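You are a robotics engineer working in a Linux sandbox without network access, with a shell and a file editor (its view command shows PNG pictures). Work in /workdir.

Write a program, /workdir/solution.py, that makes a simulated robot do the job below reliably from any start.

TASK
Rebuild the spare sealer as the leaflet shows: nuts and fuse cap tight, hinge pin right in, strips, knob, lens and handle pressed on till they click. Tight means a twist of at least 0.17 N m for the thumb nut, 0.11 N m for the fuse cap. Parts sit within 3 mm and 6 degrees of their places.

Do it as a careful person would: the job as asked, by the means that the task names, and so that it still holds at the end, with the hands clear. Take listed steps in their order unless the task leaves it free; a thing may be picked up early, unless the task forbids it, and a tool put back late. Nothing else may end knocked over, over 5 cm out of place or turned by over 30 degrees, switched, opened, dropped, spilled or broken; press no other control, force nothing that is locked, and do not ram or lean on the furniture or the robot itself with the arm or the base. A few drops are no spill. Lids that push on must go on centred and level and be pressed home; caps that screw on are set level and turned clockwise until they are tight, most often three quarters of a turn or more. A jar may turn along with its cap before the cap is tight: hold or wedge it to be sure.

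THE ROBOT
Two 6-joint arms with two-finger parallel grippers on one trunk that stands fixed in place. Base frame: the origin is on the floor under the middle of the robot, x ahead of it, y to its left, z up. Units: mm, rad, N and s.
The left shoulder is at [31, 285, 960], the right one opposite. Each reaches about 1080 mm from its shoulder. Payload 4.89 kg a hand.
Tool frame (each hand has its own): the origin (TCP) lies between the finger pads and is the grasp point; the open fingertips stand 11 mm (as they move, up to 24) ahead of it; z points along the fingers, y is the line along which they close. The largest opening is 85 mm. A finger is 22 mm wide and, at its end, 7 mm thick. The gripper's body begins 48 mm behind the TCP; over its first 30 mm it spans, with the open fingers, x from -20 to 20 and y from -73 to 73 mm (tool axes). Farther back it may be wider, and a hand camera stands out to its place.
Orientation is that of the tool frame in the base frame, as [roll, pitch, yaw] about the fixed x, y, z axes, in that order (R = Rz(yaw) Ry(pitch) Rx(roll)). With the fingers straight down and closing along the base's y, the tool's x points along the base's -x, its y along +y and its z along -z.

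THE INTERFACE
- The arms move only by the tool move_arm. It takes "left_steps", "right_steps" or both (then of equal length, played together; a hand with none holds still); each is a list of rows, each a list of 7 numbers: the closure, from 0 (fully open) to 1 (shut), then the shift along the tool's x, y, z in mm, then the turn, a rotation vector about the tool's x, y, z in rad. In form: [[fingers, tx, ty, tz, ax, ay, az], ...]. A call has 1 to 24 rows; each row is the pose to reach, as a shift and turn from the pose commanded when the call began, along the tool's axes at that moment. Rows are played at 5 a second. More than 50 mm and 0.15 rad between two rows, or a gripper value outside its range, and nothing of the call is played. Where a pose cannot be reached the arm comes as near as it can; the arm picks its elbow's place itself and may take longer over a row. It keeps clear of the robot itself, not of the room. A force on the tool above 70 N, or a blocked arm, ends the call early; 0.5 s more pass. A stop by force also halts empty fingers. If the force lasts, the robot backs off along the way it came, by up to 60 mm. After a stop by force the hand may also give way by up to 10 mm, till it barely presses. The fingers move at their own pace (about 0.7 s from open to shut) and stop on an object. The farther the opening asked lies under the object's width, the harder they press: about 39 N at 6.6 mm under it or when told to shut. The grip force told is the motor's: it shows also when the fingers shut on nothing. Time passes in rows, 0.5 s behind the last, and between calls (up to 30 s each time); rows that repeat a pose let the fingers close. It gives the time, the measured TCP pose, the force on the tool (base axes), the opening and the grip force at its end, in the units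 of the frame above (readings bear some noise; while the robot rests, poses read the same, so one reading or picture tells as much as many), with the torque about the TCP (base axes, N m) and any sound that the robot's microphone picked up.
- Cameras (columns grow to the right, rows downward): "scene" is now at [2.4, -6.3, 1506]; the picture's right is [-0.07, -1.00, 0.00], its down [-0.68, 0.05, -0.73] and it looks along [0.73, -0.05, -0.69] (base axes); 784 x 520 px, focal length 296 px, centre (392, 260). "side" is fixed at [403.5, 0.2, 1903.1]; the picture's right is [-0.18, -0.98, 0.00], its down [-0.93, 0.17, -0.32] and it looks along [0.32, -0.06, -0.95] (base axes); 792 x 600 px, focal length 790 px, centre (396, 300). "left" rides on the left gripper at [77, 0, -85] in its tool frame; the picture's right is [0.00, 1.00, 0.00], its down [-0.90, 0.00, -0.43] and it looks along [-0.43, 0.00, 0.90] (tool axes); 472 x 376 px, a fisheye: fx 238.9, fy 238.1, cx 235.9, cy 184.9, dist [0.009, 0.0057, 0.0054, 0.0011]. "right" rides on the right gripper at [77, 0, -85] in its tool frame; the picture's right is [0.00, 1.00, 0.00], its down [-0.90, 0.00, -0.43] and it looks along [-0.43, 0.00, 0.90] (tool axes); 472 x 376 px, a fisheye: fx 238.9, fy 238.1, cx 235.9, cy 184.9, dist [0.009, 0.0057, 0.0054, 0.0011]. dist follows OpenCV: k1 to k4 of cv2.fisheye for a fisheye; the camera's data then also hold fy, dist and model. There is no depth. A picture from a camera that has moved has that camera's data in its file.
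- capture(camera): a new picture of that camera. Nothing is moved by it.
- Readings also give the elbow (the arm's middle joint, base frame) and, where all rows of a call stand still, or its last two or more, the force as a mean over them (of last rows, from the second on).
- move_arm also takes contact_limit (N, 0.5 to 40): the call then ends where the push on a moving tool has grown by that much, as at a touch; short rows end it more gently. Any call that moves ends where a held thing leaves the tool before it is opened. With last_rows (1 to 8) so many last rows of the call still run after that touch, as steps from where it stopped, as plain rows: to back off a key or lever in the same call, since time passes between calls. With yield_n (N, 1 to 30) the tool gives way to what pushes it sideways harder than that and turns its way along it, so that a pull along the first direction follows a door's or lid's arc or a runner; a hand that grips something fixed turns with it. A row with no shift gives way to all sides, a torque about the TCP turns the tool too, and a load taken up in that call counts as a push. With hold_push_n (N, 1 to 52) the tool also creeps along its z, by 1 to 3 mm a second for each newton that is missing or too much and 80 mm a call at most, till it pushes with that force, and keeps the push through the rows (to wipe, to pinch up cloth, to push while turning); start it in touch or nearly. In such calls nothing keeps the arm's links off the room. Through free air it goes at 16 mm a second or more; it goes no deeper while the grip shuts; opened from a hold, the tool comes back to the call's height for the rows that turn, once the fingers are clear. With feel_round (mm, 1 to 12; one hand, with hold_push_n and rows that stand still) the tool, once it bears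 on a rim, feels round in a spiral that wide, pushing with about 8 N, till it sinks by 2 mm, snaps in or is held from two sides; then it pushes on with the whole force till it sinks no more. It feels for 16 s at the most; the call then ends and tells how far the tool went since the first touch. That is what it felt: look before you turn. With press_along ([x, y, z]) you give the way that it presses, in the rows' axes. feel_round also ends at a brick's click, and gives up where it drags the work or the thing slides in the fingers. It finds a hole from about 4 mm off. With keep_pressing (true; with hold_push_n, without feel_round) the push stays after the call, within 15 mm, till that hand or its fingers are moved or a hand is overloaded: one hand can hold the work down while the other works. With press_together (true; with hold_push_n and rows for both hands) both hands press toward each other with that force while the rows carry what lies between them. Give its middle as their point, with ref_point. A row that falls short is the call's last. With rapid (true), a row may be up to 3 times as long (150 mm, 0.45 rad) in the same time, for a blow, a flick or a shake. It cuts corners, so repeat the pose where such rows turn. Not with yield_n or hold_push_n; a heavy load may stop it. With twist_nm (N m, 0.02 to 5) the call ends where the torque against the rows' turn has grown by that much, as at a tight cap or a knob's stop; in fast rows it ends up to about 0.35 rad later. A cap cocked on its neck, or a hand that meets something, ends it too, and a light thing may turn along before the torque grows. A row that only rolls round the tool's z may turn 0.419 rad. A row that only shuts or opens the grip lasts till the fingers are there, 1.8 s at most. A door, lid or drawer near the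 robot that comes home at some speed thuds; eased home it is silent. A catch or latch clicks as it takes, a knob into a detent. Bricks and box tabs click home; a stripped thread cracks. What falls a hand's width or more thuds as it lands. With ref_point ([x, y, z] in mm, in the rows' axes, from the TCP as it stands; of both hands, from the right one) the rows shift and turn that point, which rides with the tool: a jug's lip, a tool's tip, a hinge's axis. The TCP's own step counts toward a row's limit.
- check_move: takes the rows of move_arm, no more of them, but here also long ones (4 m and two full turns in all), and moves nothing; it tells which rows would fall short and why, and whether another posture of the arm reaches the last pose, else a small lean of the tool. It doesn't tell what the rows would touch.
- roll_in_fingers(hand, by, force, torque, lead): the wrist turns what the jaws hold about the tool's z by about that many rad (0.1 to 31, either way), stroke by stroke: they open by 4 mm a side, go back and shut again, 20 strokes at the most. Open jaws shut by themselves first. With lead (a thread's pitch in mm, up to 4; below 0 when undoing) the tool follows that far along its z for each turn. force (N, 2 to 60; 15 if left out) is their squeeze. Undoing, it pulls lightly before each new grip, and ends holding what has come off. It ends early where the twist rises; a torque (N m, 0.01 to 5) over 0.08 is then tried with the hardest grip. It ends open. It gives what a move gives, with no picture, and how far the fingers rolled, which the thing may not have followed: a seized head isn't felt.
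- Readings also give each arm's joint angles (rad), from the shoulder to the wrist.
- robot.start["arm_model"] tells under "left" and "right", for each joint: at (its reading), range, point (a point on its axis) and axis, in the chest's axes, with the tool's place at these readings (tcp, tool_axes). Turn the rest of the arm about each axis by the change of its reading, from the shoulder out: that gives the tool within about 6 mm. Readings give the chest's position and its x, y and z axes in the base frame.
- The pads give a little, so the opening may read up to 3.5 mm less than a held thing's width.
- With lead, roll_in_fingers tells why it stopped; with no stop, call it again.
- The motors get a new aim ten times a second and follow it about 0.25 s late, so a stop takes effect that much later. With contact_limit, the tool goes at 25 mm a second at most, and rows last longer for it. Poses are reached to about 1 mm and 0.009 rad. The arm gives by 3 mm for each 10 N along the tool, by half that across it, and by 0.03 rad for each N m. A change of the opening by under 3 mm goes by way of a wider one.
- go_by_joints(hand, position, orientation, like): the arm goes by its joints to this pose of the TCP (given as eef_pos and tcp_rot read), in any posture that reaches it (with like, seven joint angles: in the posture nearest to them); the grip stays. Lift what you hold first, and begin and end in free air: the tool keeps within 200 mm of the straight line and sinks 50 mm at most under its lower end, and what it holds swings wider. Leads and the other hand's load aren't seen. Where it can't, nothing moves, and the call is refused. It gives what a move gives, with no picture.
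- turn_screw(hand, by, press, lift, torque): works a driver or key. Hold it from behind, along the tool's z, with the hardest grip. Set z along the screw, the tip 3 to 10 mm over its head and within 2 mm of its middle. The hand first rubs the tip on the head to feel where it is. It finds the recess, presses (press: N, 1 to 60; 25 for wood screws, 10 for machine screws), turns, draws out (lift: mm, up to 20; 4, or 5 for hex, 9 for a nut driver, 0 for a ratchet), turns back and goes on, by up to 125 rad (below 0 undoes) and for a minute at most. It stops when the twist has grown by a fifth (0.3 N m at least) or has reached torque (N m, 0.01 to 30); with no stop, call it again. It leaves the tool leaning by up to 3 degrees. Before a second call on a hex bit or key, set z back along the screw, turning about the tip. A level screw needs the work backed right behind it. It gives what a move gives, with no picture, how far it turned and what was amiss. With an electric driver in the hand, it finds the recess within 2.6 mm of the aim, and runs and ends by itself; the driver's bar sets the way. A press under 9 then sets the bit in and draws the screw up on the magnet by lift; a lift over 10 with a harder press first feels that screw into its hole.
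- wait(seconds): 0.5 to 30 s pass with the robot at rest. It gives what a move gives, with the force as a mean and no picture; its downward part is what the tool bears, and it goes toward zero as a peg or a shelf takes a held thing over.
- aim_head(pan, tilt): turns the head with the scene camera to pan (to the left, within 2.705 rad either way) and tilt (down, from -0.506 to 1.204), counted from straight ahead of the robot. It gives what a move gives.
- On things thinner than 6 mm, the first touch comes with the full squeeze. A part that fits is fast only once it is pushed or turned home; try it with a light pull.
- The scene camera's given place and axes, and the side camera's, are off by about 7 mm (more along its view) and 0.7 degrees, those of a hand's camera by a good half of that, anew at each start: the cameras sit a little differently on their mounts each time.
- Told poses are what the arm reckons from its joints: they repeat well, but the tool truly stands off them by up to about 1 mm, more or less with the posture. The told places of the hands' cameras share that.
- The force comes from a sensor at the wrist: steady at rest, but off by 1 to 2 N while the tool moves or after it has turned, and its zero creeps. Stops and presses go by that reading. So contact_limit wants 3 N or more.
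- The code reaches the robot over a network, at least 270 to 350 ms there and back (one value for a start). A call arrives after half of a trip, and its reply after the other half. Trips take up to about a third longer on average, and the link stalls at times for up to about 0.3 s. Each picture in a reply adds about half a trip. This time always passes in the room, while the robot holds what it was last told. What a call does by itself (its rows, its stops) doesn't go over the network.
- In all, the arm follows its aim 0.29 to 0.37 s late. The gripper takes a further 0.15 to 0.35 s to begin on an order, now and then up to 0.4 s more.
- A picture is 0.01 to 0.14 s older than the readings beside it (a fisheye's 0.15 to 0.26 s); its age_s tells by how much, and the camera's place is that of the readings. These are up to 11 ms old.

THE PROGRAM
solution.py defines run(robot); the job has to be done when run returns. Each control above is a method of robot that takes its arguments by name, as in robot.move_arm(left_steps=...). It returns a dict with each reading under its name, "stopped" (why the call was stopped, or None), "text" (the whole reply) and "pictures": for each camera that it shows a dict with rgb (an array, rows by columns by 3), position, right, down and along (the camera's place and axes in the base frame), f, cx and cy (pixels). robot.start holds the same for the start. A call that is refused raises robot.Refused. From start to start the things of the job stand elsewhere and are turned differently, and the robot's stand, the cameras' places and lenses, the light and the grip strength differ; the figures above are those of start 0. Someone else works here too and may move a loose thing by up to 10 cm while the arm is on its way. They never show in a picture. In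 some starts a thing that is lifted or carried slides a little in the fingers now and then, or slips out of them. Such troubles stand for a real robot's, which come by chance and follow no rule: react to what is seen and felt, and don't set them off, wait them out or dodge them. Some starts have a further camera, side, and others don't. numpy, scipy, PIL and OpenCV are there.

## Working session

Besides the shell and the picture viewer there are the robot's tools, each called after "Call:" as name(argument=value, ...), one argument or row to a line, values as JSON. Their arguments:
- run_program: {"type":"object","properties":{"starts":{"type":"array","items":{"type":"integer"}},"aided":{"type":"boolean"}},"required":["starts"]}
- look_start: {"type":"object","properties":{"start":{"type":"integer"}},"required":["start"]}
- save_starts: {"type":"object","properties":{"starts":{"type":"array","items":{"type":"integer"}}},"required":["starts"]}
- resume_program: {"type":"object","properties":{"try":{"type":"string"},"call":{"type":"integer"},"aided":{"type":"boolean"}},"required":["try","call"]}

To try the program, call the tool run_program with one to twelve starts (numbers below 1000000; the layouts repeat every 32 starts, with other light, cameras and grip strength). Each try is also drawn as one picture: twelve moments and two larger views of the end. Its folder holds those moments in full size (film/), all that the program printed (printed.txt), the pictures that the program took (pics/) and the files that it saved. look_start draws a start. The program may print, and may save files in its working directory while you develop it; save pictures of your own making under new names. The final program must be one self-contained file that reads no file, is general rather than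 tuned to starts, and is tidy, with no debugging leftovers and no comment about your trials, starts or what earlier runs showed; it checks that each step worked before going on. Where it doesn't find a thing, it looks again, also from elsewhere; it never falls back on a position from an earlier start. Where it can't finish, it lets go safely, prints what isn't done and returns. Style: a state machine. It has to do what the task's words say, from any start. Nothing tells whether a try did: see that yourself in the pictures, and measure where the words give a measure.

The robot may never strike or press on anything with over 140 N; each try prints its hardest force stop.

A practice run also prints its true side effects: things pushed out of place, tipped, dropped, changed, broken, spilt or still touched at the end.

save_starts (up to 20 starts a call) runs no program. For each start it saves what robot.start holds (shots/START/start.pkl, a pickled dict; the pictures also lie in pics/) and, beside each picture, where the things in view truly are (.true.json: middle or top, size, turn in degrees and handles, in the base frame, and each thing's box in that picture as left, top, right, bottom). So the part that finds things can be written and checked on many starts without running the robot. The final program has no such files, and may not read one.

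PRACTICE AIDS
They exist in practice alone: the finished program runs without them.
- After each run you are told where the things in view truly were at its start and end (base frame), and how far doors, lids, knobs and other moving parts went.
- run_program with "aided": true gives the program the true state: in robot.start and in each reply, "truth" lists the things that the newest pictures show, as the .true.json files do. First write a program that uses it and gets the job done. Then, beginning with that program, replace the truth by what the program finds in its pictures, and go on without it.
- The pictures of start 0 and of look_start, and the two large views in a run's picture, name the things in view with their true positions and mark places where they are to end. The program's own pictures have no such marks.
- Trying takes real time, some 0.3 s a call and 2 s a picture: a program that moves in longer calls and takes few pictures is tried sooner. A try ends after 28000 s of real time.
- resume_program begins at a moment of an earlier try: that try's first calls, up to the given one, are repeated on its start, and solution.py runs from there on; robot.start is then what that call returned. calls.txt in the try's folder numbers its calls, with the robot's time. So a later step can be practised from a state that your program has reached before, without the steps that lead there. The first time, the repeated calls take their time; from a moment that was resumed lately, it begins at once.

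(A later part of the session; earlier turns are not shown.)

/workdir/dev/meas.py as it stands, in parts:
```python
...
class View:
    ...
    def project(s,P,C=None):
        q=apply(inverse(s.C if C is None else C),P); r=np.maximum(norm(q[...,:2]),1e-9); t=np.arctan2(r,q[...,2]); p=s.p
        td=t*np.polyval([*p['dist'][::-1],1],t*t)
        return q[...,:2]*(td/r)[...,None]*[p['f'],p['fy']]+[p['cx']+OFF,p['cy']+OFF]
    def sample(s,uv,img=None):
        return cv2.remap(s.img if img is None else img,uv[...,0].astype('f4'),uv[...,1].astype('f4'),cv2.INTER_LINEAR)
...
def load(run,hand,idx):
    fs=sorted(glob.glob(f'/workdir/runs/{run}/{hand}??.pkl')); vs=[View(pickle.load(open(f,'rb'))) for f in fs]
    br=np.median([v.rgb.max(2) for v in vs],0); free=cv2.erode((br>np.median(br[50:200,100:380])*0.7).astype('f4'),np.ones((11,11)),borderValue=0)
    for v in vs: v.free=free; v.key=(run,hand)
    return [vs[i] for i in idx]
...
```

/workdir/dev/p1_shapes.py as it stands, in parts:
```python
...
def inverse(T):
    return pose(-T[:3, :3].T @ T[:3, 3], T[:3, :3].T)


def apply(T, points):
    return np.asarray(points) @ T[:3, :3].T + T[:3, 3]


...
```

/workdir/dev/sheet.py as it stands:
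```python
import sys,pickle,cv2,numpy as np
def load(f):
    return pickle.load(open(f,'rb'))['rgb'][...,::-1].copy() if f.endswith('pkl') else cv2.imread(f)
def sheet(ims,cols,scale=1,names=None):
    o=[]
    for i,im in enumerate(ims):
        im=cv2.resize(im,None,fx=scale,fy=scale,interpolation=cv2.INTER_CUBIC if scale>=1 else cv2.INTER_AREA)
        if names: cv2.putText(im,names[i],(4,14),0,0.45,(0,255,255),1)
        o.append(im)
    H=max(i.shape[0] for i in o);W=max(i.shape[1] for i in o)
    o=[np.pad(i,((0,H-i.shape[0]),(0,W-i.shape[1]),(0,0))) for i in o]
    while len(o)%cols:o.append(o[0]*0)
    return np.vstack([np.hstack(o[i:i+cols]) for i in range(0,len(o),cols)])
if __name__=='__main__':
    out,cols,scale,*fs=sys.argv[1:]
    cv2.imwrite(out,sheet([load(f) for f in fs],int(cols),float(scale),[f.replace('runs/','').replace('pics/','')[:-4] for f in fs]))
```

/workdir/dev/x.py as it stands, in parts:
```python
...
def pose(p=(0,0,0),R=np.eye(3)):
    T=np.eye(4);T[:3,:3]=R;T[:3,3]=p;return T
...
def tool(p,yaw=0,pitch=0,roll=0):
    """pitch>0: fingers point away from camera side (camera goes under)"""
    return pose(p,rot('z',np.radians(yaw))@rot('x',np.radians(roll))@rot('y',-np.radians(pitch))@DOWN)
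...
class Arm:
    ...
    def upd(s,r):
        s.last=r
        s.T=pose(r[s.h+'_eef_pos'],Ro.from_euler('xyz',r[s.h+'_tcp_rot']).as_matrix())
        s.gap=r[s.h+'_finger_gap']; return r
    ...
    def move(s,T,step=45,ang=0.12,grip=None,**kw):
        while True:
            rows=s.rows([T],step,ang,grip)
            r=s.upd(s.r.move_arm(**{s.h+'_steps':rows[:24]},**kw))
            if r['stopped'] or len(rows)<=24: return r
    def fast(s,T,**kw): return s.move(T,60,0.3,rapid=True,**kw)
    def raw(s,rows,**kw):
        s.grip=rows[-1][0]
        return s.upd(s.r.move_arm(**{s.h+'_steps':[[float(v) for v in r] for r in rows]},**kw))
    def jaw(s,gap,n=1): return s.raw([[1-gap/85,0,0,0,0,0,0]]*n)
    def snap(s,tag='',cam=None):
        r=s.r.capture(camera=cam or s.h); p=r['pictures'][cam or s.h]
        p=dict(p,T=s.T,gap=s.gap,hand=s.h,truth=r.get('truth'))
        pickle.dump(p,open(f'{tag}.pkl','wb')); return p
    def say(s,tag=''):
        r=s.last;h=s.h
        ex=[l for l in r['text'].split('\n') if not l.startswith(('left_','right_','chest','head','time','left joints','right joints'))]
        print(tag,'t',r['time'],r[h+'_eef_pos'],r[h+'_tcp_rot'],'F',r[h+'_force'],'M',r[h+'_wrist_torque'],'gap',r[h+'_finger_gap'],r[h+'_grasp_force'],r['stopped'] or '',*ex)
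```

View /workdir/v/b.png

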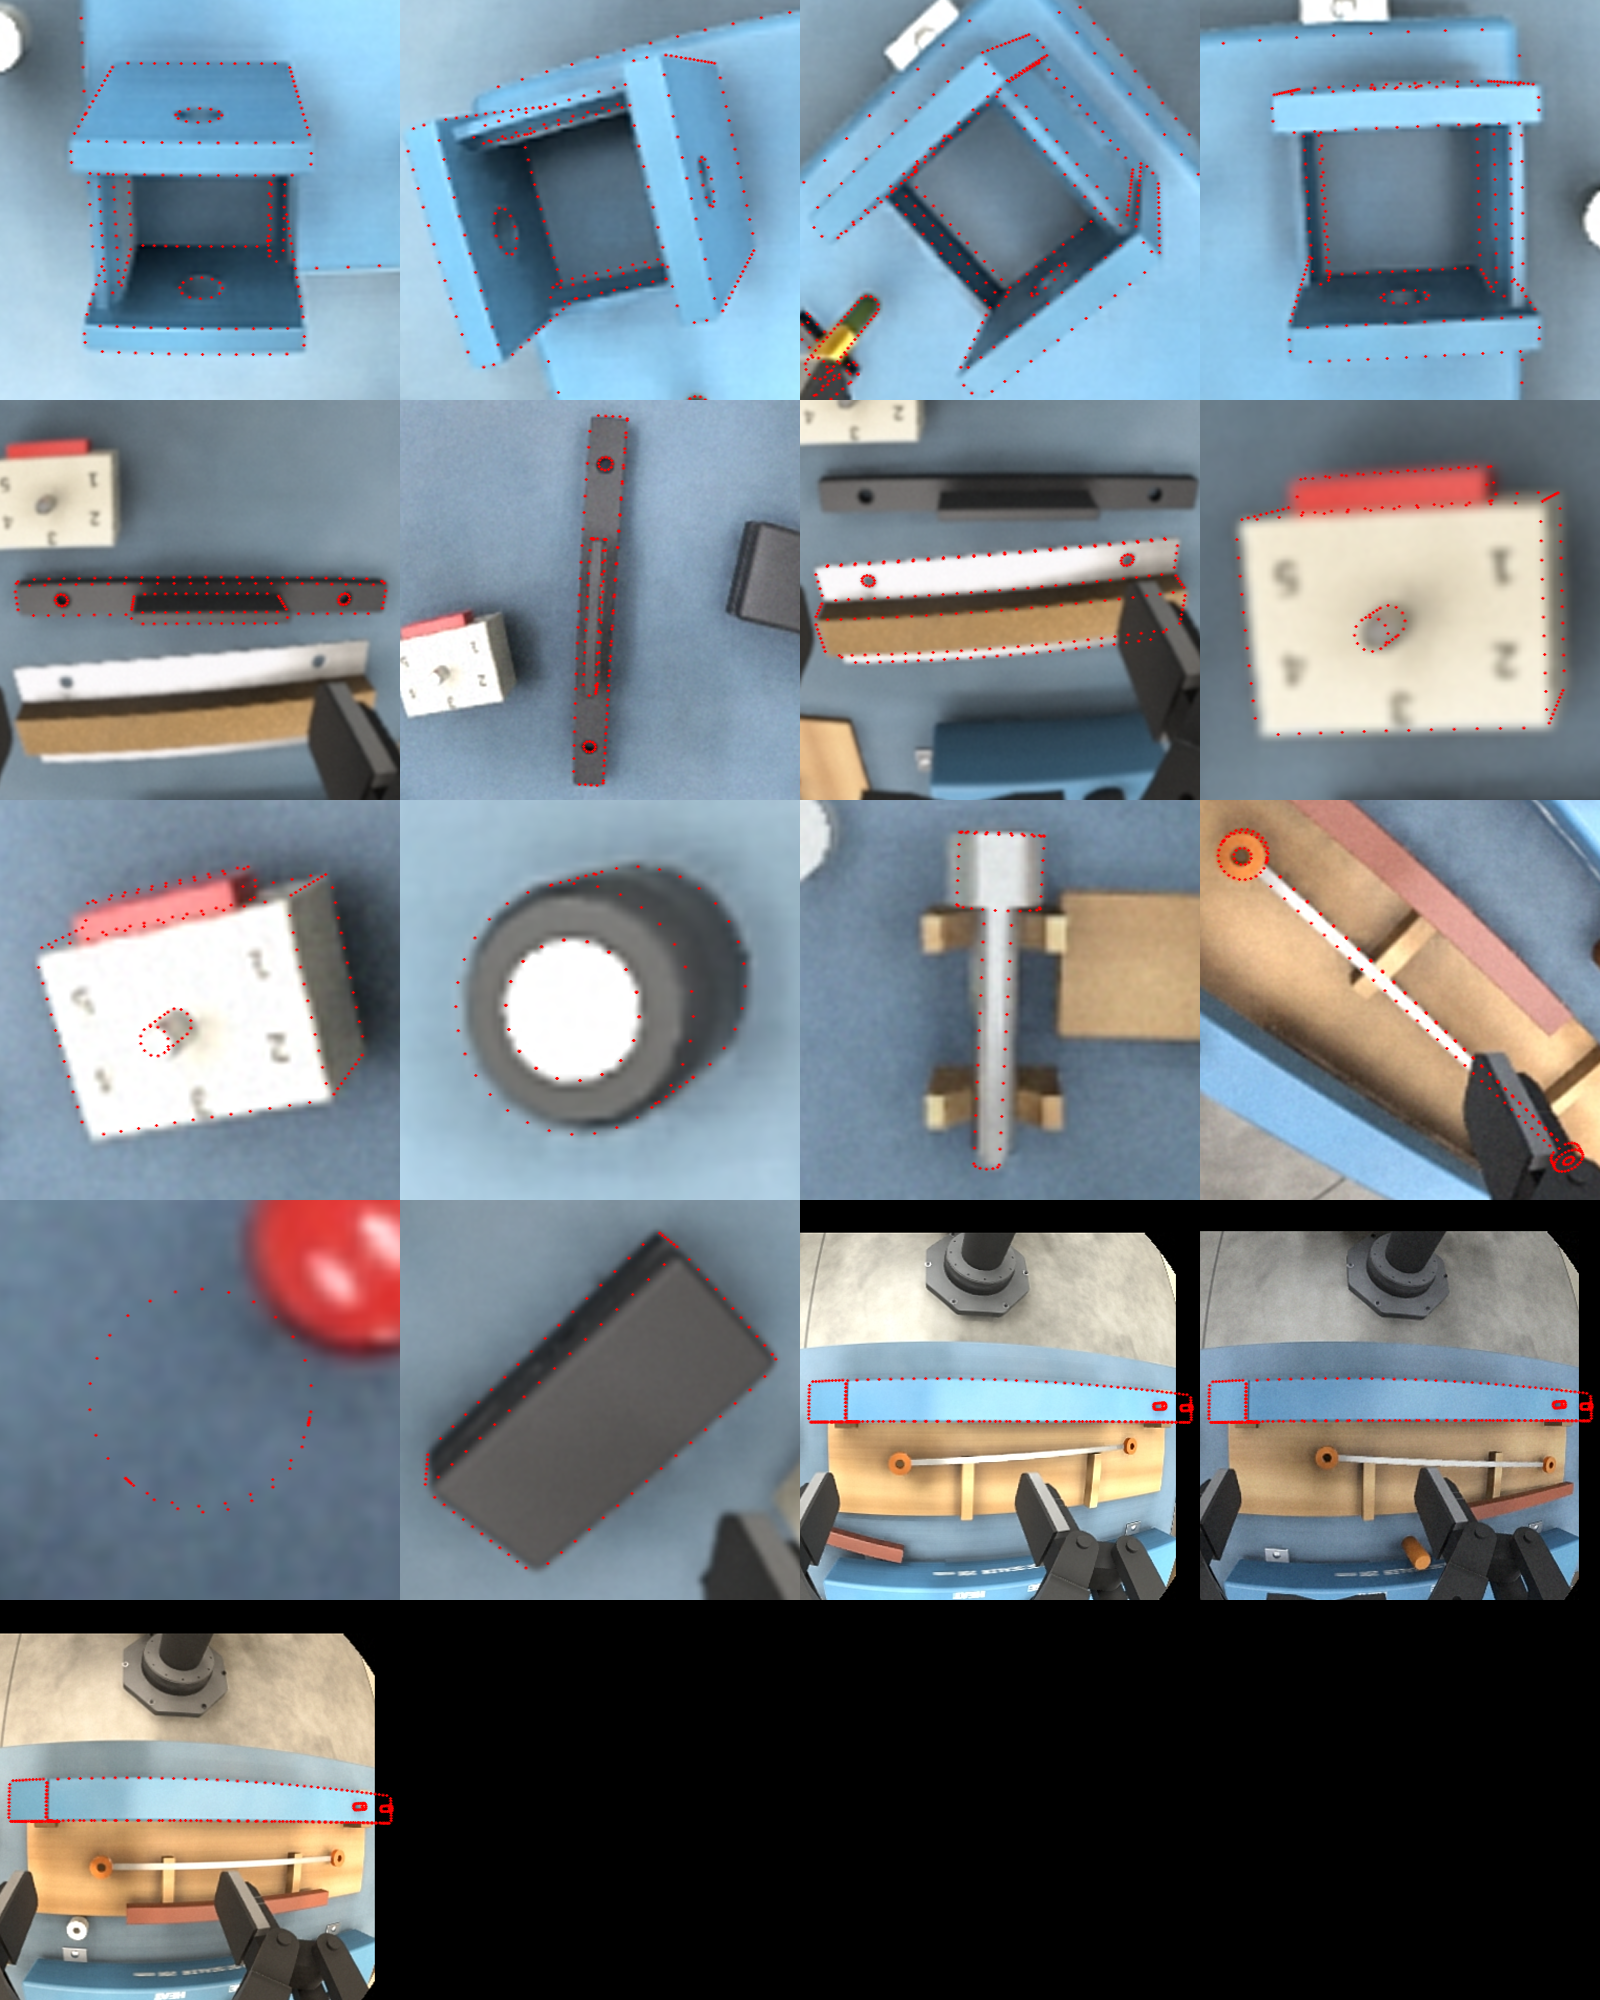

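```bash
cd /workdir; cat >> dev/x.py <<'E'
import os,sys
def up(T,dz,dx=0,dy=0): return pose(T[:3,3]+[dx,dy,dz],T[:3,:3])
def tip(p,yaw=0,pitch=0,back=24):
    T=tool(p,yaw,pitch); return pose(T[:3,3]-back*T[:3,2],T[:3,:3])
def go(a,T,z=930,grip=None):
    if a.T[2,3]<z-5: a.move(up(a.T,z-a.T[2,3]),30)
    a.move(up(T,max(0,z-T[2,3])),grip=grip); a.move(T,30)
def pick(a,T,w,tag):
    go(a,up(T,45),grip=1-(w+14)/85); a.move(T,10,contact_limit=10); a.say(tag+' down'); a.jaw(0); a.say(tag+' shut'); a.move(up(T,50),15); a.snap(tag+'_held')
def things(r,name): return sorted([t for t in r['truth'] if t['name']==name],key=lambda t:t['centre'][0])
def tr(a,name):
    r=a.r.capture(camera='side'); print('   TRUE',name,[(t['centre'],t['yaw'],t['tilt']) for t in things(r,name)])
def along(a,v=(0,0,-1)): return [float(x) for x in a.T[:3,:3].T@np.array(v,float)]
def seat(a,T,clear,tag,force=10,press=False):
    go(a,up(T,clear+5)); a.move(up(T,clear+3)); a.snap(tag+'_over'); a.say(tag+' over'); print('  goal',T[:3,3])
    a.move(up(T,-3),4,contact_limit=4); a.say(tag+' lowered')
    if a.T[2,3]>T[2,3]+2.5 and not press:
        a.raw([[1,0,0,0,0,0,0]]*2,hold_push_n=force,feel_round=3,press_along=along(a)); a.say(tag+' felt')
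    if press:
        a.raw([[1,0,0,0,0,0,0]]*10,hold_push_n=force,press_along=along(a)); a.say(tag+' pressed')
    a.snap(tag+'_in')
def drop(a,w,tag,name=None):
    a.jaw(w+8); a.move(up(a.T,50),15); a.snap(tag+'_left')
    if name: tr(a,name)
def number(): return int(os.getcwd().split('start')[-1].split('_')[0])
E
cat > solution.py <<'E'
import sys; sys.path.insert(0,'/workdir/dev')
from x import *
def run(robot):
    sys.stdout=open('log.txt','w',buffering=1)
    R=Arm(robot,'right');L=Arm(robot,'left');S=np.array([863.3,-110,790]);st=robot.start
    P=lambda n,i=0,z=0:np.array([*things(st,n)[i]['centre'][:2],things(st,n)[i]['foot_top_z'][0]+z])
    yw=lambda n,i=0:things(st,n)[i]['yaw']
    n=number(); print(P('spare sealer arm'))
    if n==2:
        L.fast(tool([560,330,1050]))
        for p in ((820,-520,740),(835,-240,790)):
            go(R,tip(np.array(p)+[0,0,8]),grip=1);R.move(up(R.T,-14),1,contact_limit=3);R.say('touch')
        pick(R,tip(P('insulating bar',0,3),90),14,'bar'); seat(R,tip(S+[30,15,3],90),7,'bar'); drop(R,14,'bar','insulating bar')
        pick(R,tip(P('ceramic bush',0,7),20),18,'bush'); seat(R,tip(S+[30,-105,7],70),35,'bush'); drop(R,18,'bush')
        pick(R,tip(P('ceramic bush',1,11),155,-30,17),18,'bush2'); seat(R,tip(S+[30,135,11],100,-30,17),35,'bush2'); drop(R,18,'bush2','ceramic bush')
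        pick(R,tip(P('heating element',0,-1.5),90),6,'el'); seat(R,tip(S+[30,15,14-1.5],90),21,'el'); drop(R,6,'el','heating element')
        pick(R,tip(P('thumb nut',0,3),60),25,'nut'); seat(R,tip(S+[30,-105,20+3],90),15,'nut',5,True)
        for k in range(2):
            R.upd(robot.roll_in_fingers(hand='right',by=20,force=20,torque=0.22,lead=1.0)); R.say('roll'); tr(R,'thumb nut')
        drop(R,25,'nut')
    if n==34:
        R.fast(tool([560,-500,1050]))
        for p in ((650,170,740),(825,50,790)):
            go(L,tip(np.array(p)+[0,0,8]),grip=1);L.move(up(L.T,-14),1,contact_limit=3);L.say('touch')
        pick(L,tip(P('glass cloth cover',0,9),yw('glass cloth cover'),-15),22,'cov'); seat(L,tip(S+[30,15,9],-90,-15),9,'cov'); drop(L,22,'cov','glass cloth cover')
        pick(L,tip(P('clamp strip',0,13),yw('clamp strip'),-15),5,'str'); seat(L,tip(S+[9,15,14],-90,-15),9,'str',30,True); drop(L,5,'str','clamp strip')
        a=np.radians(yw('timer module'))
        pick(L,tip(P('timer module',0,11)+2.5*np.array([-np.sin(a),np.cos(a),0]),yw('timer module')+90,0,21.5),44,'tim'); seat(L,tip(S+[-35,100,11],0,0,21.5),9,'tim'); drop(L,44,'tim','timer module')
        go(L,tool([560,330,1050]))
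        pick(R,tip(P('timer knob',0,4),0),23,'knob'); seat(R,tip(S+[-35,100,26+4],30),10,'knob',30,True); drop(R,23,'knob','timer knob')
        go(R,tool([700,-120,960],0),grip=0)
        go(L,tool([650,70,990],-90,75)); k=0
        for yaw,g in ((0,85),(90,85),(90,45),(90,20),(90,0),(135,0),(160,0),(45,0)):
            R.move(tool([650,-120,930],yaw),grip=1-g/85); R.jaw(g); L.snap(f'g{k}'); R.snap(f'h{k}'); k+=1
    if n==66:
        L.fast(tool([560,330,1050]))
        pick(R,tip(P('cartridge fuse',0,27),0),10,'fuse'); seat(R,tip(S+[-38,0,27],20),25,'fuse'); drop(R,10,'fuse','cartridge fuse')
        pick(R,tip(P('fuse cap',0,8),0),28,'cap'); seat(R,tip(S+[-38,0,14+8],20),26,'cap',5,True)
        for k in range(2):
            R.upd(robot.roll_in_fingers(hand='right',by=20,force=20,torque=0.15,lead=2.0)); R.say('roll'); tr(R,'fuse cap')
        drop(R,28,'cap')
        pick(R,tip([897.3,-353,743],0),18,'lens'); seat(R,tip(S+[-38,-65,3],20),10,'lens',30,True); drop(R,18,'lens')
        pick(R,tip(P('rubber buffer',0,30),150,-30,15),16,'buf'); seat(R,tip(S+[30,176,30],160,-30,15),13,'buf'); drop(R,16,'buf','rubber buffer')
        pick(R,tip(P('spare sealer arm',0,24)+[0,-15,0],90),30,'arm'); seat(R,tip(S+[30,8.5-15,18+24],90),36,'arm'); drop(R,30,'arm','spare sealer arm')
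E
```

```text
(no output)
```

Call:
run_program(
  starts=[2,34,66],
  aided=true,
)

```text
start 2: the program ran to its end; ended at 337 s after 119 calls; force stops 0; side effects: none; picture: runs/005_start2/film.png
truly, at the start (base frame, mm): ceramic bush middle [762.0, -255.0, 747.0], turned 116.0 degrees; ceramic bush middle [1050.0, -396.0, 747.0], turned -55.0 degrees; insulating bar middle [740.0, -110.0, 765.0], turned -90.0 degrees; heating element middle [702.0, -110.0, 761.0], turned -90.0 degrees; glass cloth cover middle [912.0, 145.0, 749.0], turned -22.0 degrees; timer module middle [742.0, 159.0, 757.0], turned -119.0 degrees; cartridge fuse middle [694.0, -463.0, 759.0], turned 73.0 degrees; rubber buffer middle [940.0, -347.0, 761.0], turned 55.0 degrees; spare sealer arm middle [650.0, -112.0, 776.0], turned -90.0 degrees; hinge pin middle [750.0, -471.0, 746.0], turned -128.0 degrees; thumb nut middle [799.0, -337.0, 746.0], turned -74.0 degrees; thumb nut middle [896.0, -449.0, 746.0], turned -129.0 degrees; clamp strip middle [704.0, 235.0, 753.0], turned -5.0 degrees; clamp strip middle [965.0, 311.0, 753.0], turned 13.0 degrees; timer knob middle [739.0, -571.0, 749.0], turned 148.0 degrees; fuse cap middle [748.0, -384.0, 754.0], turned -151.0 degrees
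truly, at the end (base frame, mm): ceramic bush middle [893.0, -215.0, 797.0], turned 167.0 degrees; ceramic bush middle [1050.0, -396.0, 747.0], turned -55.0 degrees; insulating bar middle [893.0, -96.0, 797.0], turned -90.0 degrees; heating element middle [893.0, -95.0, 807.0], turned -90.0 degrees; glass cloth cover middle [912.0, 145.0, 749.0], turned -22.0 degrees; timer module middle [742.0, 159.0, 757.0], turned -119.0 degrees; cartridge fuse middle [694.0, -463.0, 759.0], turned 73.0 degrees; rubber buffer middle [940.0, -347.0, 761.0], turned 55.0 degrees; spare sealer arm middle [650.0, -112.0, 776.0], turned -90.0 degrees; hinge pin middle [750.0, -471.0, 746.0], turned -128.0 degrees; thumb nut middle [893.0, -215.0, 817.0], turned 81.0 degrees; thumb nut middle [896.0, -449.0, 746.0], turned -129.0 degrees; clamp strip middle [704.0, 235.0, 753.0], turned -5.0 degrees; clamp strip middle [965.0, 311.0, 753.0], turned 13.0 degrees; timer knob middle [739.0, -571.0, 749.0], turned 148.0 degrees; fuse cap middle [748.0, -384.0, 754.0], turned -151.0 degrees

start 34: the program ran to its end; ended at 298 s after 178 calls; force stops 0; side effects: none; picture: runs/005_start34/film.png
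truly, at the start (base frame, mm): ceramic bush middle [762.0, -254.0, 747.0], turned 116.0 degrees; ceramic bush middle [1050.0, -396.0, 747.0], turned -55.0 degrees; insulating bar middle [740.0, -110.0, 765.0], turned -90.0 degrees; heating element middle [702.0, -110.0, 761.0], turned -90.0 degrees; glass cloth cover middle [912.0, 145.0, 749.0], turned -22.0 degrees; timer module middle [742.0, 159.0, 757.0], turned -119.0 degrees; cartridge fuse middle [694.0, -463.0, 759.0], turned 73.0 degrees; rubber buffer middle [940.0, -347.0, 761.0], turned 55.0 degrees; spare sealer arm middle [650.0, -111.0, 776.0], turned -90.0 degrees; hinge pin middle [750.0, -471.0, 746.0], turned -128.0 degrees; thumb nut middle [799.0, -337.0, 746.0], turned -74.0 degrees; thumb nut middle [896.0, -448.0, 746.0], turned -129.0 degrees; clamp strip middle [703.0, 235.0, 753.0], turned -5.0 degrees; clamp strip middle [965.0, 311.0, 753.0], turned 13.0 degrees; timer knob middle [739.0, -571.0, 749.0], turned 148.0 degrees; fuse cap middle [748.0, -384.0, 754.0], turned -151.0 degrees
truly, at the end (base frame, mm): ceramic bush middle [762.0, -254.0, 747.0], turned 116.0 degrees; ceramic bush middle [1050.0, -396.0, 747.0], turned -55.0 degrees; insulating bar middle [740.0, -110.0, 765.0], turned -90.0 degrees; heating element middle [702.0, -110.0, 761.0], turned -90.0 degrees; glass cloth cover middle [912.0, 145.0, 749.0], turned -22.0 degrees; timer module middle [876.0, 5.0, 807.0], turned -69.0 degrees; cartridge fuse middle [694.0, -463.0, 759.0], turned 73.0 degrees; rubber buffer middle [940.0, -347.0, 761.0], turned 55.0 degrees; spare sealer arm middle [650.0, -111.0, 776.0], turned -90.0 degrees; hinge pin middle [750.0, -471.0, 746.0], turned -128.0 degrees; thumb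 nut middle [799.0, -337.0, 746.0], turned -74.0 degrees; thumb nut middle [896.0, -448.0, 746.0], turned -129.0 degrees; clamp strip middle [828.0, -30.0, 813.0], turned -74.0 degrees; clamp strip middle [965.0, 311.0, 753.0], turned 13.0 degrees; timer knob middle [664.0, -614.0, 749.0], turned -170.0 degrees; fuse cap middle [748.0, -384.0, 754.0], turned -151.0 degrees

start 66: the program ran to its end; ended at 257 s after 95 calls; force stops 0; side effects: none; picture: runs/005_start66/film.png
truly, at the start (base frame, mm): ceramic bush middle [762.0, -255.0, 747.0], turned 116.0 degrees; ceramic bush middle [1050.0, -396.0, 747.0], turned -55.0 degrees; insulating bar middle [740.0, -110.0, 765.0], turned -90.0 degrees; heating element middle [702.0, -110.0, 761.0], turned -90.0 degrees; glass cloth cover middle [912.0, 145.0, 749.0], turned -22.0 degrees; timer module middle [742.0, 159.0, 757.0], turned -119.0 degrees; cartridge fuse middle [694.0, -463.0, 759.0], turned 73.0 degrees; rubber buffer middle [940.0, -347.0, 761.0], turned 55.0 degrees; spare sealer arm middle [650.0, -112.0, 776.0], turned -90.0 degrees; hinge pin middle [750.0, -471.0, 746.0], turned -128.0 degrees; thumb nut middle [799.0, -337.0, 746.0], turned -74.0 degrees; thumb nut middle [896.0, -449.0, 746.0], turned -129.0 degrees; clamp strip middle [704.0, 235.0, 753.0], turned -5.0 degrees; clamp strip middle [965.0, 311.0, 753.0], turned 13.0 degrees; timer knob middle [739.0, -571.0, 749.0], turned 148.0 degrees; fuse cap middle [748.0, -384.0, 754.0], turned -151.0 degrees
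truly, at the end (base frame, mm): ceramic bush middle [762.0, -255.0, 747.0], turned 116.0 degrees; ceramic bush middle [1050.0, -396.0, 747.0], turned -55.0 degrees; insulating bar middle [740.0, -110.0, 765.0], turned -90.0 degrees; heating element middle [702.0, -110.0, 761.0], turned -90.0 degrees; glass cloth cover middle [912.0, 145.0, 749.0], turned -22.0 degrees; timer module middle [742.0, 159.0, 757.0], turned -119.0 degrees; cartridge fuse middle [825.0, -110.0, 809.0], turned 93.0 degrees; rubber buffer middle [893.0, 66.0, 811.0], turned 63.0 degrees; spare sealer arm middle [894.0, -101.0, 834.0], turned -90.0 degrees; hinge pin middle [750.0, -471.0, 746.0], turned -128.0 degrees; thumb nut middle [799.0, -337.0, 746.0], turned -74.0 degrees; thumb nut middle [896.0, -449.0, 746.0], turned -129.0 degrees; clamp strip middle [704.0, 235.0, 753.0], turned -5.0 degrees; clamp strip middle [965.0, 311.0, 753.0], turned 13.0 degrees; timer knob middle [739.0, -571.0, 749.0], turned 148.0 degrees; fuse cap middle [825.0, -110.0, 818.0], turned -149.0 degrees
```

```bash
cd /workdir; for s in 2 34 66; do echo == $s; grep -v ' down t' runs/005_start$s/log.txt | cut -c1-420; done
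```

```text
== 2
[ 650. -112.  750.]
touch t 9.1 [820.7, -520.5, 764.5] [-3.133, 0.005, -3.141] F [-0.6, 0.1, 0.9] M [0.0, -0.05, 0.02] gap 0.0 19.4 stopped in row 10 (right hand): the force on the tool changed by as much as was asked; the commanded pose now lies on the row's line, as far along as the tool got stopped in row 10 (right hand): the force on the tool changed by as much as was asked; the commanded pose now lies on the row's line, as far alon
touch t 18.1 [834.9, -240.2, 814.5] [3.14, 0.0, -3.141] F [-1.0, 1.2, 0.6] M [-0.17, -0.13, -0.01] gap 0.0 18.9 stopped in row 10 (right hand): the force on the tool changed by as much as was asked; the commanded pose now lies on the row's line, as far along as the tool got stopped in row 10 (right hand): the force on the tool changed by as much as was asked; the commanded pose now lies on the row's line, as far alon
bar shut t 29.8 [740.2, -109.7, 784.0] [-3.138, -0.002, -1.571] F [0.4, -0.5, 0.1] M [0.07, 0.06, 0.02] gap 14.0 23.5 
bar over t 38.2 [893.1, -95.3, 826.2] [3.14, -0.004, -1.571] F [0.9, -0.6, 0.1] M [0.09, 0.14, 0.02] gap 14.0 23.8 
  goal [893.3 -95.  817. ]
bar lowered t 40.3 [893.5, -95.5, 820.6] [3.14, -0.002, -1.571] F [-0.2, 0.7, -1.4] M [-0.08, 0.07, 0.05] gap 14.0 23.8 stopped in row 4 (right hand): the force on the tool changed by as much as was asked; the commanded pose now lies on the row's line, as far along as the tool got stopped in row 4 (right hand): the force on the tool changed by as much as was asked; the commanded pose now lies on the row's line, as fa
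bar felt t 52.5 [891.4, -93.7, 815.7] [-3.12, -0.002, -1.567] F [0.8, 0.3, 0.0] M [-0.02, 0.04, 0.0] gap 14.0 23.7 stopped in row 2 (right hand): it sank and bears again, or is held from two sides; the commanded pose is now the measured one the right tool went since the first touch: [-1.8, 1.6, -0.4] stopped in row 2 (right hand): it sank and bears again, or is held from two sides; the commanded pose is now the measu
   TRUE insulating bar [([892.0, -95.0, 797.0], -90.0, 0)]
bush shut t 67.9 [762.5, -254.7, 770.8] [-3.14, 0.0, -2.793] F [0.2, 0.7, 0.8] M [-0.04, 0.05, 0.0] gap 17.9 23.7 
bush over t 77.0 [892.8, -215.7, 858.9] [-3.14, -0.006, -1.922] F [0.7, -0.6, 0.6] M [0.12, 0.12, 0.01] gap 17.9 23.9 
  goal [ 893.3 -215.   821. ]
bush lowered t 78.8 [892.8, -215.8, 857.8] [-3.14, -0.006, -1.922] F [-0.3, 0.8, 0.8] M [-0.11, -0.03, 0.02] gap 17.9 24.3 stopped in row 3 (right hand): the force on the tool changed by as much as was asked; the commanded pose now lies on the row's line, as far along as the tool got stopped in row 3 (right hand): the force on the tool changed by as much as was asked; the commanded pose now lies on the row's line, as
bush felt t 84.4 [892.5, -214.5, 820.6] [3.14, 0.004, -1.921] F [-0.4, 0.7, 1.3] M [-0.1, -0.1, 0.01] gap 17.9 23.7 stopped in row 2 (right hand): it sank and bears again, or is held from two sides; the commanded pose is now the measured one the right tool went since the first touch: [-0.6, 1.4, -37.0] stopped in row 2 (right hand): it sank and bears again, or is held from two sides; the commanded pose is now the mea
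bush2 shut t 99.1 [1042.7, -392.4, 799.5] [-3.134, -0.524, -0.435] F [0.3, 0.0, 0.0] M [0.01, 0.05, -0.02] gap 0.0 19.3 
bush2 over t 107.5 [943.2, -126.4, 922.5] [-3.131, -0.529, -1.04] F [-0.1, -1.0, -0.4] M [0.07, -0.04, 0.05] gap 0.0 19.6  right hand out of reach, approached as far as the arm can: row 1 (row 1: joint 3 at its end (1 is at the shoulder); short by 29.0 mm and 0.052 rad)
  goal [891.82  33.37 815.72]
bush2 lowered t 131.3 [896.1, -46.3, 856.8] [-3.082, -0.524, -1.238] F [-0.3, -0.6, 0.0] M [0.06, -0.05, 0.06] gap 0.0 19.5  right hand out of reach, approached as far as the arm can: row 2 (row 2: joint 3 at its end (1 is at the shoulder); short by 5.0 mm and 0.017 rad)
bush2 felt t 150.4 [896.5, -42.9, 830.9] [-3.077, -0.523, -1.253] F [-3.3, -0.4, 6.9] M [-0.05, -0.12, 0.13] gap 0.0 19.8  the right tool went since the first touch: [-0.3, 3.0, 0.2]
   TRUE ceramic bush [([893.0, -215.0, 797.0], 167.0, 0), ([1050.0, -396.0, 747.0], -55.0, 0)]
el shut t 164.9 [702.1, -110.2, 780.9] [-3.14, 0.005, -1.578] F [0.2, 0.5, 1.3] M [-0.06, 0.02, 0.01] gap 4.8 21.8 
el over t 173.6 [893.8, -95.4, 849.9] [3.14, -0.002, -1.567] F [-0.2, 0.1, -0.1] M [-0.01, 0.02, 0.04] gap 4.8 21.3 
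  goal [893.3 -95.  826.5]
el lowered t 176.5 [892.8, -95.2, 828.6] [3.142, 0.007, -1.576] F [0.0, 0.3, 0.4] M [0.0, 0.0, 0.03] gap 4.8 22.0 stopped in row 7 (right hand): the force on the tool changed by as much as was asked; the commanded pose now lies on the row's line, as far along as the tool got stopped in row 7 (right hand): the force on the tool changed by as much as was asked; the commanded pose now lies on the row's line, as far alon
   TRUE heating element [([893.0, -95.0, 807.0], -90.0, 0)]
nut shut t 190.6 [798.7, -337.7, 767.5] [3.142, -0.001, -2.089] F [0.0, -0.5, 0.9] M [0.04, 0.0, 0.01] gap 25.3 24.0 
nut over t 199.0 [893.0, -215.6, 855.1] [3.14, 0.005, -1.573] F [0.7, -0.6, 1.0] M [0.12, 0.11, 0.02] gap 24.8 24.1 
  goal [ 893.3 -215.   837. ]
nut lowered t 201.3 [892.5, -215.1, 843.5] [-3.14, -0.005, -1.573] F [-0.5, 0.8, 1.1] M [-0.1, 0.02, 0.02] gap 24.8 23.9 stopped in row 5 (right hand): the force on the tool changed by as much as was asked; the commanded pose now lies on the row's line, as far along as the tool got stopped in row 5 (right hand): the force on the tool changed by as much as was asked; the commanded pose now lies on the row's line, as f
nut pressed t 204.2 [892.5, -215.2, 843.5] [-3.14, -0.005, -1.571] F [-0.8, 0.2, 4.8] M [-0.05, 0.04, 0.04] gap 24.8 23.5 
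roll t 270.0 [892.9, -214.9, 840.1] [-3.128, 0.002, 0.522] F [-0.9, 2.7, -3.8] M [-0.53, -0.19, -0.08] gap 38.0 0.0  fingers rolled: 19.897 strokes: 7
   TRUE thumb nut [([893.0, -215.0, 819.0], -103.0, 0), ([896.0, -449.0, 746.0], -129.0, 0)]
roll t 332.9 [892.7, -214.6, 837.9] [-3.133, -0.009, 0.523] F [-0.9, 2.0, -4.2] M [-0.42, -0.2, -0.08] gap 38.0 0.1  fingers rolled: 15.708 strokes: 6
   TRUE thumb nut [([893.0, -215.0, 817.0], 81.0, 0), ([896.0, -449.0, 746.0], -129.0, 0)]
== 34
[ 650. -111.  750.]
touch t 8.8 [649.8, 170.1, 763.8] [3.135, 0.0, 3.142] F [0.3, -0.3, 1.0] M [0.04, 0.06, 0.0] gap 0.0 21.3 stopped in row 12 (left hand): the force on the tool changed by as much as was asked; the commanded pose now lies on the row's line, as far along as the tool got stopped in row 12 (left hand): the force on the tool changed by as much as was asked; the commanded pose now lies on the row's line, as far along as the
touch t 17.7 [825.7, 49.6, 813.7] [-3.141, 0.002, -3.141] F [-0.3, 0.4, 0.3] M [-0.04, -0.07, 0.0] gap 0.0 21.5 stopped in row 10 (left hand): the force on the tool changed by as much as was asked; the commanded pose now lies on the row's line, as far along as the tool got stopped in row 10 (left hand): the force on the tool changed by as much as was asked; the commanded pose now lies on the row's line, as far along 
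cov shut t 26.1 [871.5, 102.3, 904.2] [3.135, -0.128, 2.932] F [-0.1, -0.2, 0.1] M [0.02, 0.0, 0.0] gap 0.0 21.6 
cov over t 32.9 [869.4, 96.1, 908.9] [3.136, -0.12, 2.841] F [0.2, 0.4, -0.3] M [-0.04, 0.02, 0.01] gap 0.0 21.6  left hand out of reach, approached as far as the arm can: row 1 (row 1: joint 3 at its end (1 is at the shoulder); short by 15.0 mm and 0.087 rad)
  goal [ 893.3  -101.21  822.18]
cov lowered t 83.8 [851.2, -20.8, 840.5] [3.056, -0.126, 1.976] F [-0.1, 0.3, 0.3] M [-0.06, -0.02, -0.02] gap 0.0 21.9  left hand out of reach, approached as far as the arm can: row 2 (row 2: joint 3 at its end (1 is at the shoulder); short by 6.0 mm and 0.017 rad)
cov felt t 102.4 [856.8, -21.4, 818.3] [3.049, -0.12, 1.957] F [-1.7, -1.5, 9.6] M [-0.04, 0.05, -0.03] gap 0.0 22.2  left hand out of reach, approached as far as the arm can: row 2 (row 2: joint 3 at its end (1 is at the shoulder); short by 0.0 mm and 0.0 rad) the left tool went since the first touch: [4.9, -0.8, -4.9]
   TRUE glass cloth cover [([912.0, 145.0, 749.0], -22.0, 0)]
str shut t 118.7 [708.8, 234.7, 776.6] [3.142, -0.265, 3.058] F [-0.3, 0.3, 0.6] M [-0.04, -0.1, 0.01] gap 4.8 24.9 
str over t 127.7 [807.5, 24.2, 920.5] [3.131, -0.251, 2.116] F [-0.4, 1.1, 0.2] M [-0.16, -0.08, 0.02] gap 4.8 23.9  left hand out of reach, approached as far as the arm can: row 1 (row 1: joint 3 at its end (1 is at the shoulder); short by 29.0 mm and 0.087 rad)
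  goal [ 872.3  -101.21  827.18]
str lowered t 158.1 [823.2, -33.2, 861.4] [3.084, -0.2, 1.81] F [0.0, 0.2, -1.0] M [0.0, 0.01, -0.01] gap 4.8 24.6  left hand out of reach, approached as far as the arm can: row 2 (row 2: joint 3 at its end (1 is at the shoulder); short by 6.0 mm and 0.017 rad)
str pressed t 161.1 [823.2, -33.3, 836.2] [3.079, -0.204, 1.808] F [-2.0, 1.0, 30.7] M [0.21, 0.15, -0.03] gap 5.1 24.1 
   TRUE clamp strip [([824.0, -29.0, 813.0], -77.0, 0), ([965.0, 311.0, 753.0], 13.0, 0)]
tim shut t 177.7 [744.3, 158.4, 772.5] [3.142, 0.0, 2.636] F [-0.5, 0.3, -0.1] M [-0.05, -0.06, 0.0] gap 44.1 26.4 
tim over t 186.6 [831.3, -10.1, 847.5] [-3.117, 0.015, 3.138] F [3.3, 0.9, 47.9] M [-0.8, 0.22, -0.03] gap 44.1 26.8 
  goal [828.3 -10.  822.5]
tim lowered t 188.6 [831.8, -10.4, 848.0] [-3.113, 0.017, 3.14] F [-1.1, 0.0, 5.4] M [-0.12, 0.05, -0.02] gap 44.1 26.2 stopped in row 2 (left hand): the force on the tool changed by as much as was asked; the commanded pose now lies on the row's line, as far along as the tool got stopped in row 2 (left hand): the force on the tool changed by as much as was asked; the commanded pose now lies on the row's line, as far 
tim felt t 205.8 [833.1, -9.4, 847.6] [-3.098, 0.016, 3.142] F [-3.3, -0.7, 7.5] M [-0.14, 0.03, -0.08] gap 44.1 27.1  the left tool went since the first touch: [1.3, 1.2, -0.2]
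   TRUE timer module [([876.0, 5.0, 807.0], -69.0, 155)]
knob shut t 227.5 [739.5, -570.9, 768.1] [3.136, -0.002, -3.142] F [-0.2, -0.3, -0.2] M [0.06, -0.02, 0.01] gap 0.0 21.9 
knob over t 237.8 [828.2, -10.1, 857.3] [-3.141, 0.002, -2.619] F [1.1, -1.6, -1.1] M [0.28, 0.14, 0.03] gap 0.0 21.8 
  goal [828.3 -10.  844. ]
knob lowered t 240.1 [828.3, -10.3, 850.8] [-3.141, 0.0, -2.619] F [-0.5, 0.0, 0.5] M [-0.02, -0.05, -0.01] gap 0.0 19.4 stopped in row 4 (right hand): the force on the tool changed by as much as was asked; the commanded pose now lies on the row's line, as far along as the tool got stopped in row 4 (right hand): the force on the tool changed by as much as was asked; the commanded pose now lies on the row's line, as f
knob pressed t 243.1 [829.0, -9.7, 850.6] [-3.14, 0.002, -2.618] F [-5.3, -2.1, 30.9] M [-0.21, 0.31, 0.02] gap 0.0 17.2 
   TRUE timer knob [([664.0, -614.0, 749.0], -170.0, 0)]
== 66
[ 650. -112.  750.]
fuse shut t 10.4 [694.4, -462.8, 790.6] [-3.14, 0.0, 3.142] F [-0.6, 0.1, 0.1] M [-0.04, -0.07, 0.01] gap 10.1 40.5 
fuse over t 21.5 [825.6, -109.9, 869.5] [3.138, -0.005, -2.796] F [-0.7, -1.6, 0.1] M [0.22, -0.07, 0.01] gap 10.1 40.6 
  goal [ 825.3 -110.   841. ]
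fuse lowered t 24.8 [825.3, -110.1, 840.9] [-3.142, 0.0, -2.796] F [0.1, -0.4, 0.9] M [0.05, -0.02, 0.02] gap 10.1 41.2 stopped in row 8 (right hand): the force on the tool changed by as much as was asked; the commanded pose now lies on the row's line, as far along as the tool got stopped in row 8 (right hand): the force on the tool changed by as much as was asked; the commanded pose now lies on the row's line, as fa
   TRUE cartridge fuse [([825.0, -110.0, 809.0], 93.0, 0)]
cap shut t 41.3 [747.9, -383.9, 772.6] [3.14, -0.003, 3.138] F [-0.5, 0.1, 0.4] M [-0.03, -0.05, -0.01] gap 27.6 40.7 
cap over t 50.6 [825.0, -110.1, 865.5] [-3.136, -0.007, -2.792] F [-0.5, -2.3, -0.1] M [0.35, -0.07, 0.02] gap 27.6 41.0 
  goal [ 825.3 -110.   836. ]
cap lowered t 53.8 [825.0, -109.6, 841.5] [-3.14, 0.003, -2.793] F [0.3, 0.3, 0.7] M [-0.08, 0.02, 0.02] gap 27.6 41.4 stopped in row 8 (right hand): the force on the tool changed by as much as was asked; the commanded pose now lies on the row's line, as far along as the tool got stopped in row 8 (right hand): the force on the tool changed by as much as was asked; the commanded pose now lies on the row's line, as far
cap pressed t 56.7 [825.0, -109.6, 841.5] [-3.14, 0.003, -2.791] F [-1.1, -0.2, 4.4] M [-0.06, -0.01, 0.01] gap 27.6 40.8 
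roll t 121.9 [824.9, -109.4, 837.0] [3.133, 0.005, 0.691] F [0.4, 11.4, 0.6] M [-1.58, -0.03, -0.04] gap 41.6 0.0  fingers rolled: 18.5 strokes: 7
   TRUE fuse cap [([825.0, -110.0, 819.0], -111.0, 0)]
roll t 145.5 [824.7, -109.7, 836.8] [-3.14, -0.005, -2.068] F [-0.2, -2.8, -0.2] M [0.39, 0.03, 0.03] gap 41.2 0.0 the twist at the wrist rose to the torque asked for fingers rolled: 0.524 strokes: 2 stopped: the twist at the wrist rose to the torque asked for
   TRUE fuse cap [([825.0, -110.0, 818.0], -149.0, 0)]
lens shut t 159.8 [897.3, -353.3, 786.5] [3.14, 0.005, -3.14] F [-0.1, -0.3, -0.2] M [0.05, 0.01, -0.01] gap 0.0 30.2 
lens over t 168.6 [824.9, -174.8, 829.3] [-3.141, -0.004, -2.794] F [-0.4, -2.3, 0.0] M [0.31, -0.02, 0.02] gap 0.0 29.3 
  goal [ 825.3 -175.   817. ]
lens lowered t 170.9 [824.9, -174.8, 822.7] [3.14, 0.009, -2.794] F [-0.2, 0.1, 1.4] M [-0.01, 0.03, -0.02] gap 0.0 29.5 stopped in row 4 (right hand): the force on the tool changed by as much as was asked; the commanded pose now lies on the row's line, as far along as the tool got stopped in row 4 (right hand): the force on the tool changed by as much as was asked; the commanded pose now lies on the row's line, as f
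lens pressed t 173.8 [824.9, -174.8, 822.6] [3.142, 0.01, -2.794] F [-7.8, -1.5, 30.5] M [-0.14, 0.31, -0.03] gap 0.0 30.1 
buf shut t 192.0 [933.1, -342.9, 796.3] [3.138, -0.522, -0.515] F [-3.0, 0.1, 2.9] M [0.02, 0.03, 0.08] gap 16.0 40.3 
buf over t 201.7 [886.6, 68.9, 849.0] [3.133, -0.525, -0.346] F [0.0, -0.1, 0.5] M [0.07, 0.07, 0.02] gap 16.0 40.5 
  goal [886.25  68.57 832.99]
buf lowered t 203.7 [886.6, 68.4, 846.4] [3.135, -0.525, -0.346] F [-0.2, 0.4, 0.8] M [-0.06, 0.02, -0.05] gap 16.0 41.1 stopped in row 3 (right hand): the force on the tool changed by as much as was asked; the commanded pose now lies on the row's line, as far along as the tool got stopped in row 3 (right hand): the force on the tool changed by as much as was asked; the commanded pose now lies on the row's line, as f
buf felt t 221.2 [884.2, 70.0, 845.6] [3.141, -0.559, -0.339] F [1.2, -8.0, 7.7] M [-0.39, -0.12, -0.1] gap 16.0 40.9  the right tool went since the first touch: [-2.1, 1.5, -0.6]
   TRUE rubber buffer [([893.0, 66.0, 811.0], 63.0, 0)]
arm shut t 238.4 [650.3, -126.8, 797.5] [3.141, 0.0, -1.567] F [0.1, 0.0, 0.1] M [0.02, 0.16, 0.01] gap 30.0 40.2 
arm over t 247.2 [894.0, -116.1, 895.0] [3.141, -0.002, -1.576] F [0.4, 0.3, -3.7] M [-0.07, 0.04, 0.04] gap 30.0 40.1 
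  goal [ 893.3 -116.5  856. ]
arm lowered t 251.3 [893.0, -116.7, 855.4] [3.141, 0.0, -1.576] F [-0.2, -0.2, -1.7] M [0.05, -0.03, -0.02] gap 30.0 41.1 stopped in row 11 (right hand): the force on the tool changed by as much as was asked; the commanded pose now lies on the row's line, as far along as the tool got stopped in row 11 (right hand): the force on the tool changed by as much as was asked; the commanded pose now lies on the row's line, a
   TRUE spare sealer arm [([894.0, -101.0, 834.0], -90.0, 0)]
```

```bash
cd /workdir; cat > /tmp/g.py <<'E'
import sys; sys.path.insert(0,'/workdir/dev')
from meas import *
ims=[]
for k,ax in ((0,0),(6,0),(1,1),(2,1),(3,1),(4,1)):
    v=View(pickle.load(open(f'runs/005_start34/g{k}.pkl','rb'))); T=pickle.load(open(f'runs/005_start34/h{k}.pkl','rb'))['T']
    print(apply(inverse(T),v.C[:3,3]))
    s=0.5 if ax==0 else 0.3; n=560; a0=-n*s/2; z0=-240 if ax==0 else -135
    B,A=np.meshgrid(z0+np.arange(n)*s,a0+np.arange(n)*s,indexing='ij'); P=np.zeros((n,n,3)); P[...,ax]=A;P[...,2]=B
    im=v.sample(v.project(apply(T,P)),v.rgb)[...,::-1]; im=(255*(im/255.)**0.6).astype('u1').copy()
    for g in range(-240,141,20):
        cv2.line(im,(int((g-a0)/s),0),(int((g-a0)/s),n),(0,200,255),1);cv2.line(im,(0,int((g-z0)/s)),(n,int((g-z0)/s)),(0,200,255),1)
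        cv2.putText(im,str(g),(int((g-a0)/s)+1,10),0,.35,(0,0,255));cv2.putText(im,str(g),(0,int((g-z0)/s)-2),0,.35,(0,0,255))
    ims.append(im)
cv2.imwrite('v/a.png',sheet(ims,3))
E
python3 /tmp/g.py; python3 dev/sheet.py v/b.png 4 1 runs/005_start2/{bar_over,bush_over,el_over,nut_over,nut_left}.pkl runs/005_start34/{str_held,tim_held}.pkl runs/005_start66/{fuse_over,cap_over,buf_over,arm_over,arm_left}.pkl
```

```text
[  1.13 291.8   -7.92]
[ -98.69 -274.32   -6.1 ]
[-291.83   -0.57   -6.03]
[-292.16   -0.17   -8.86]
[-292.32   -2.66   -5.95]
[-292.06    0.73   -8.86]
```

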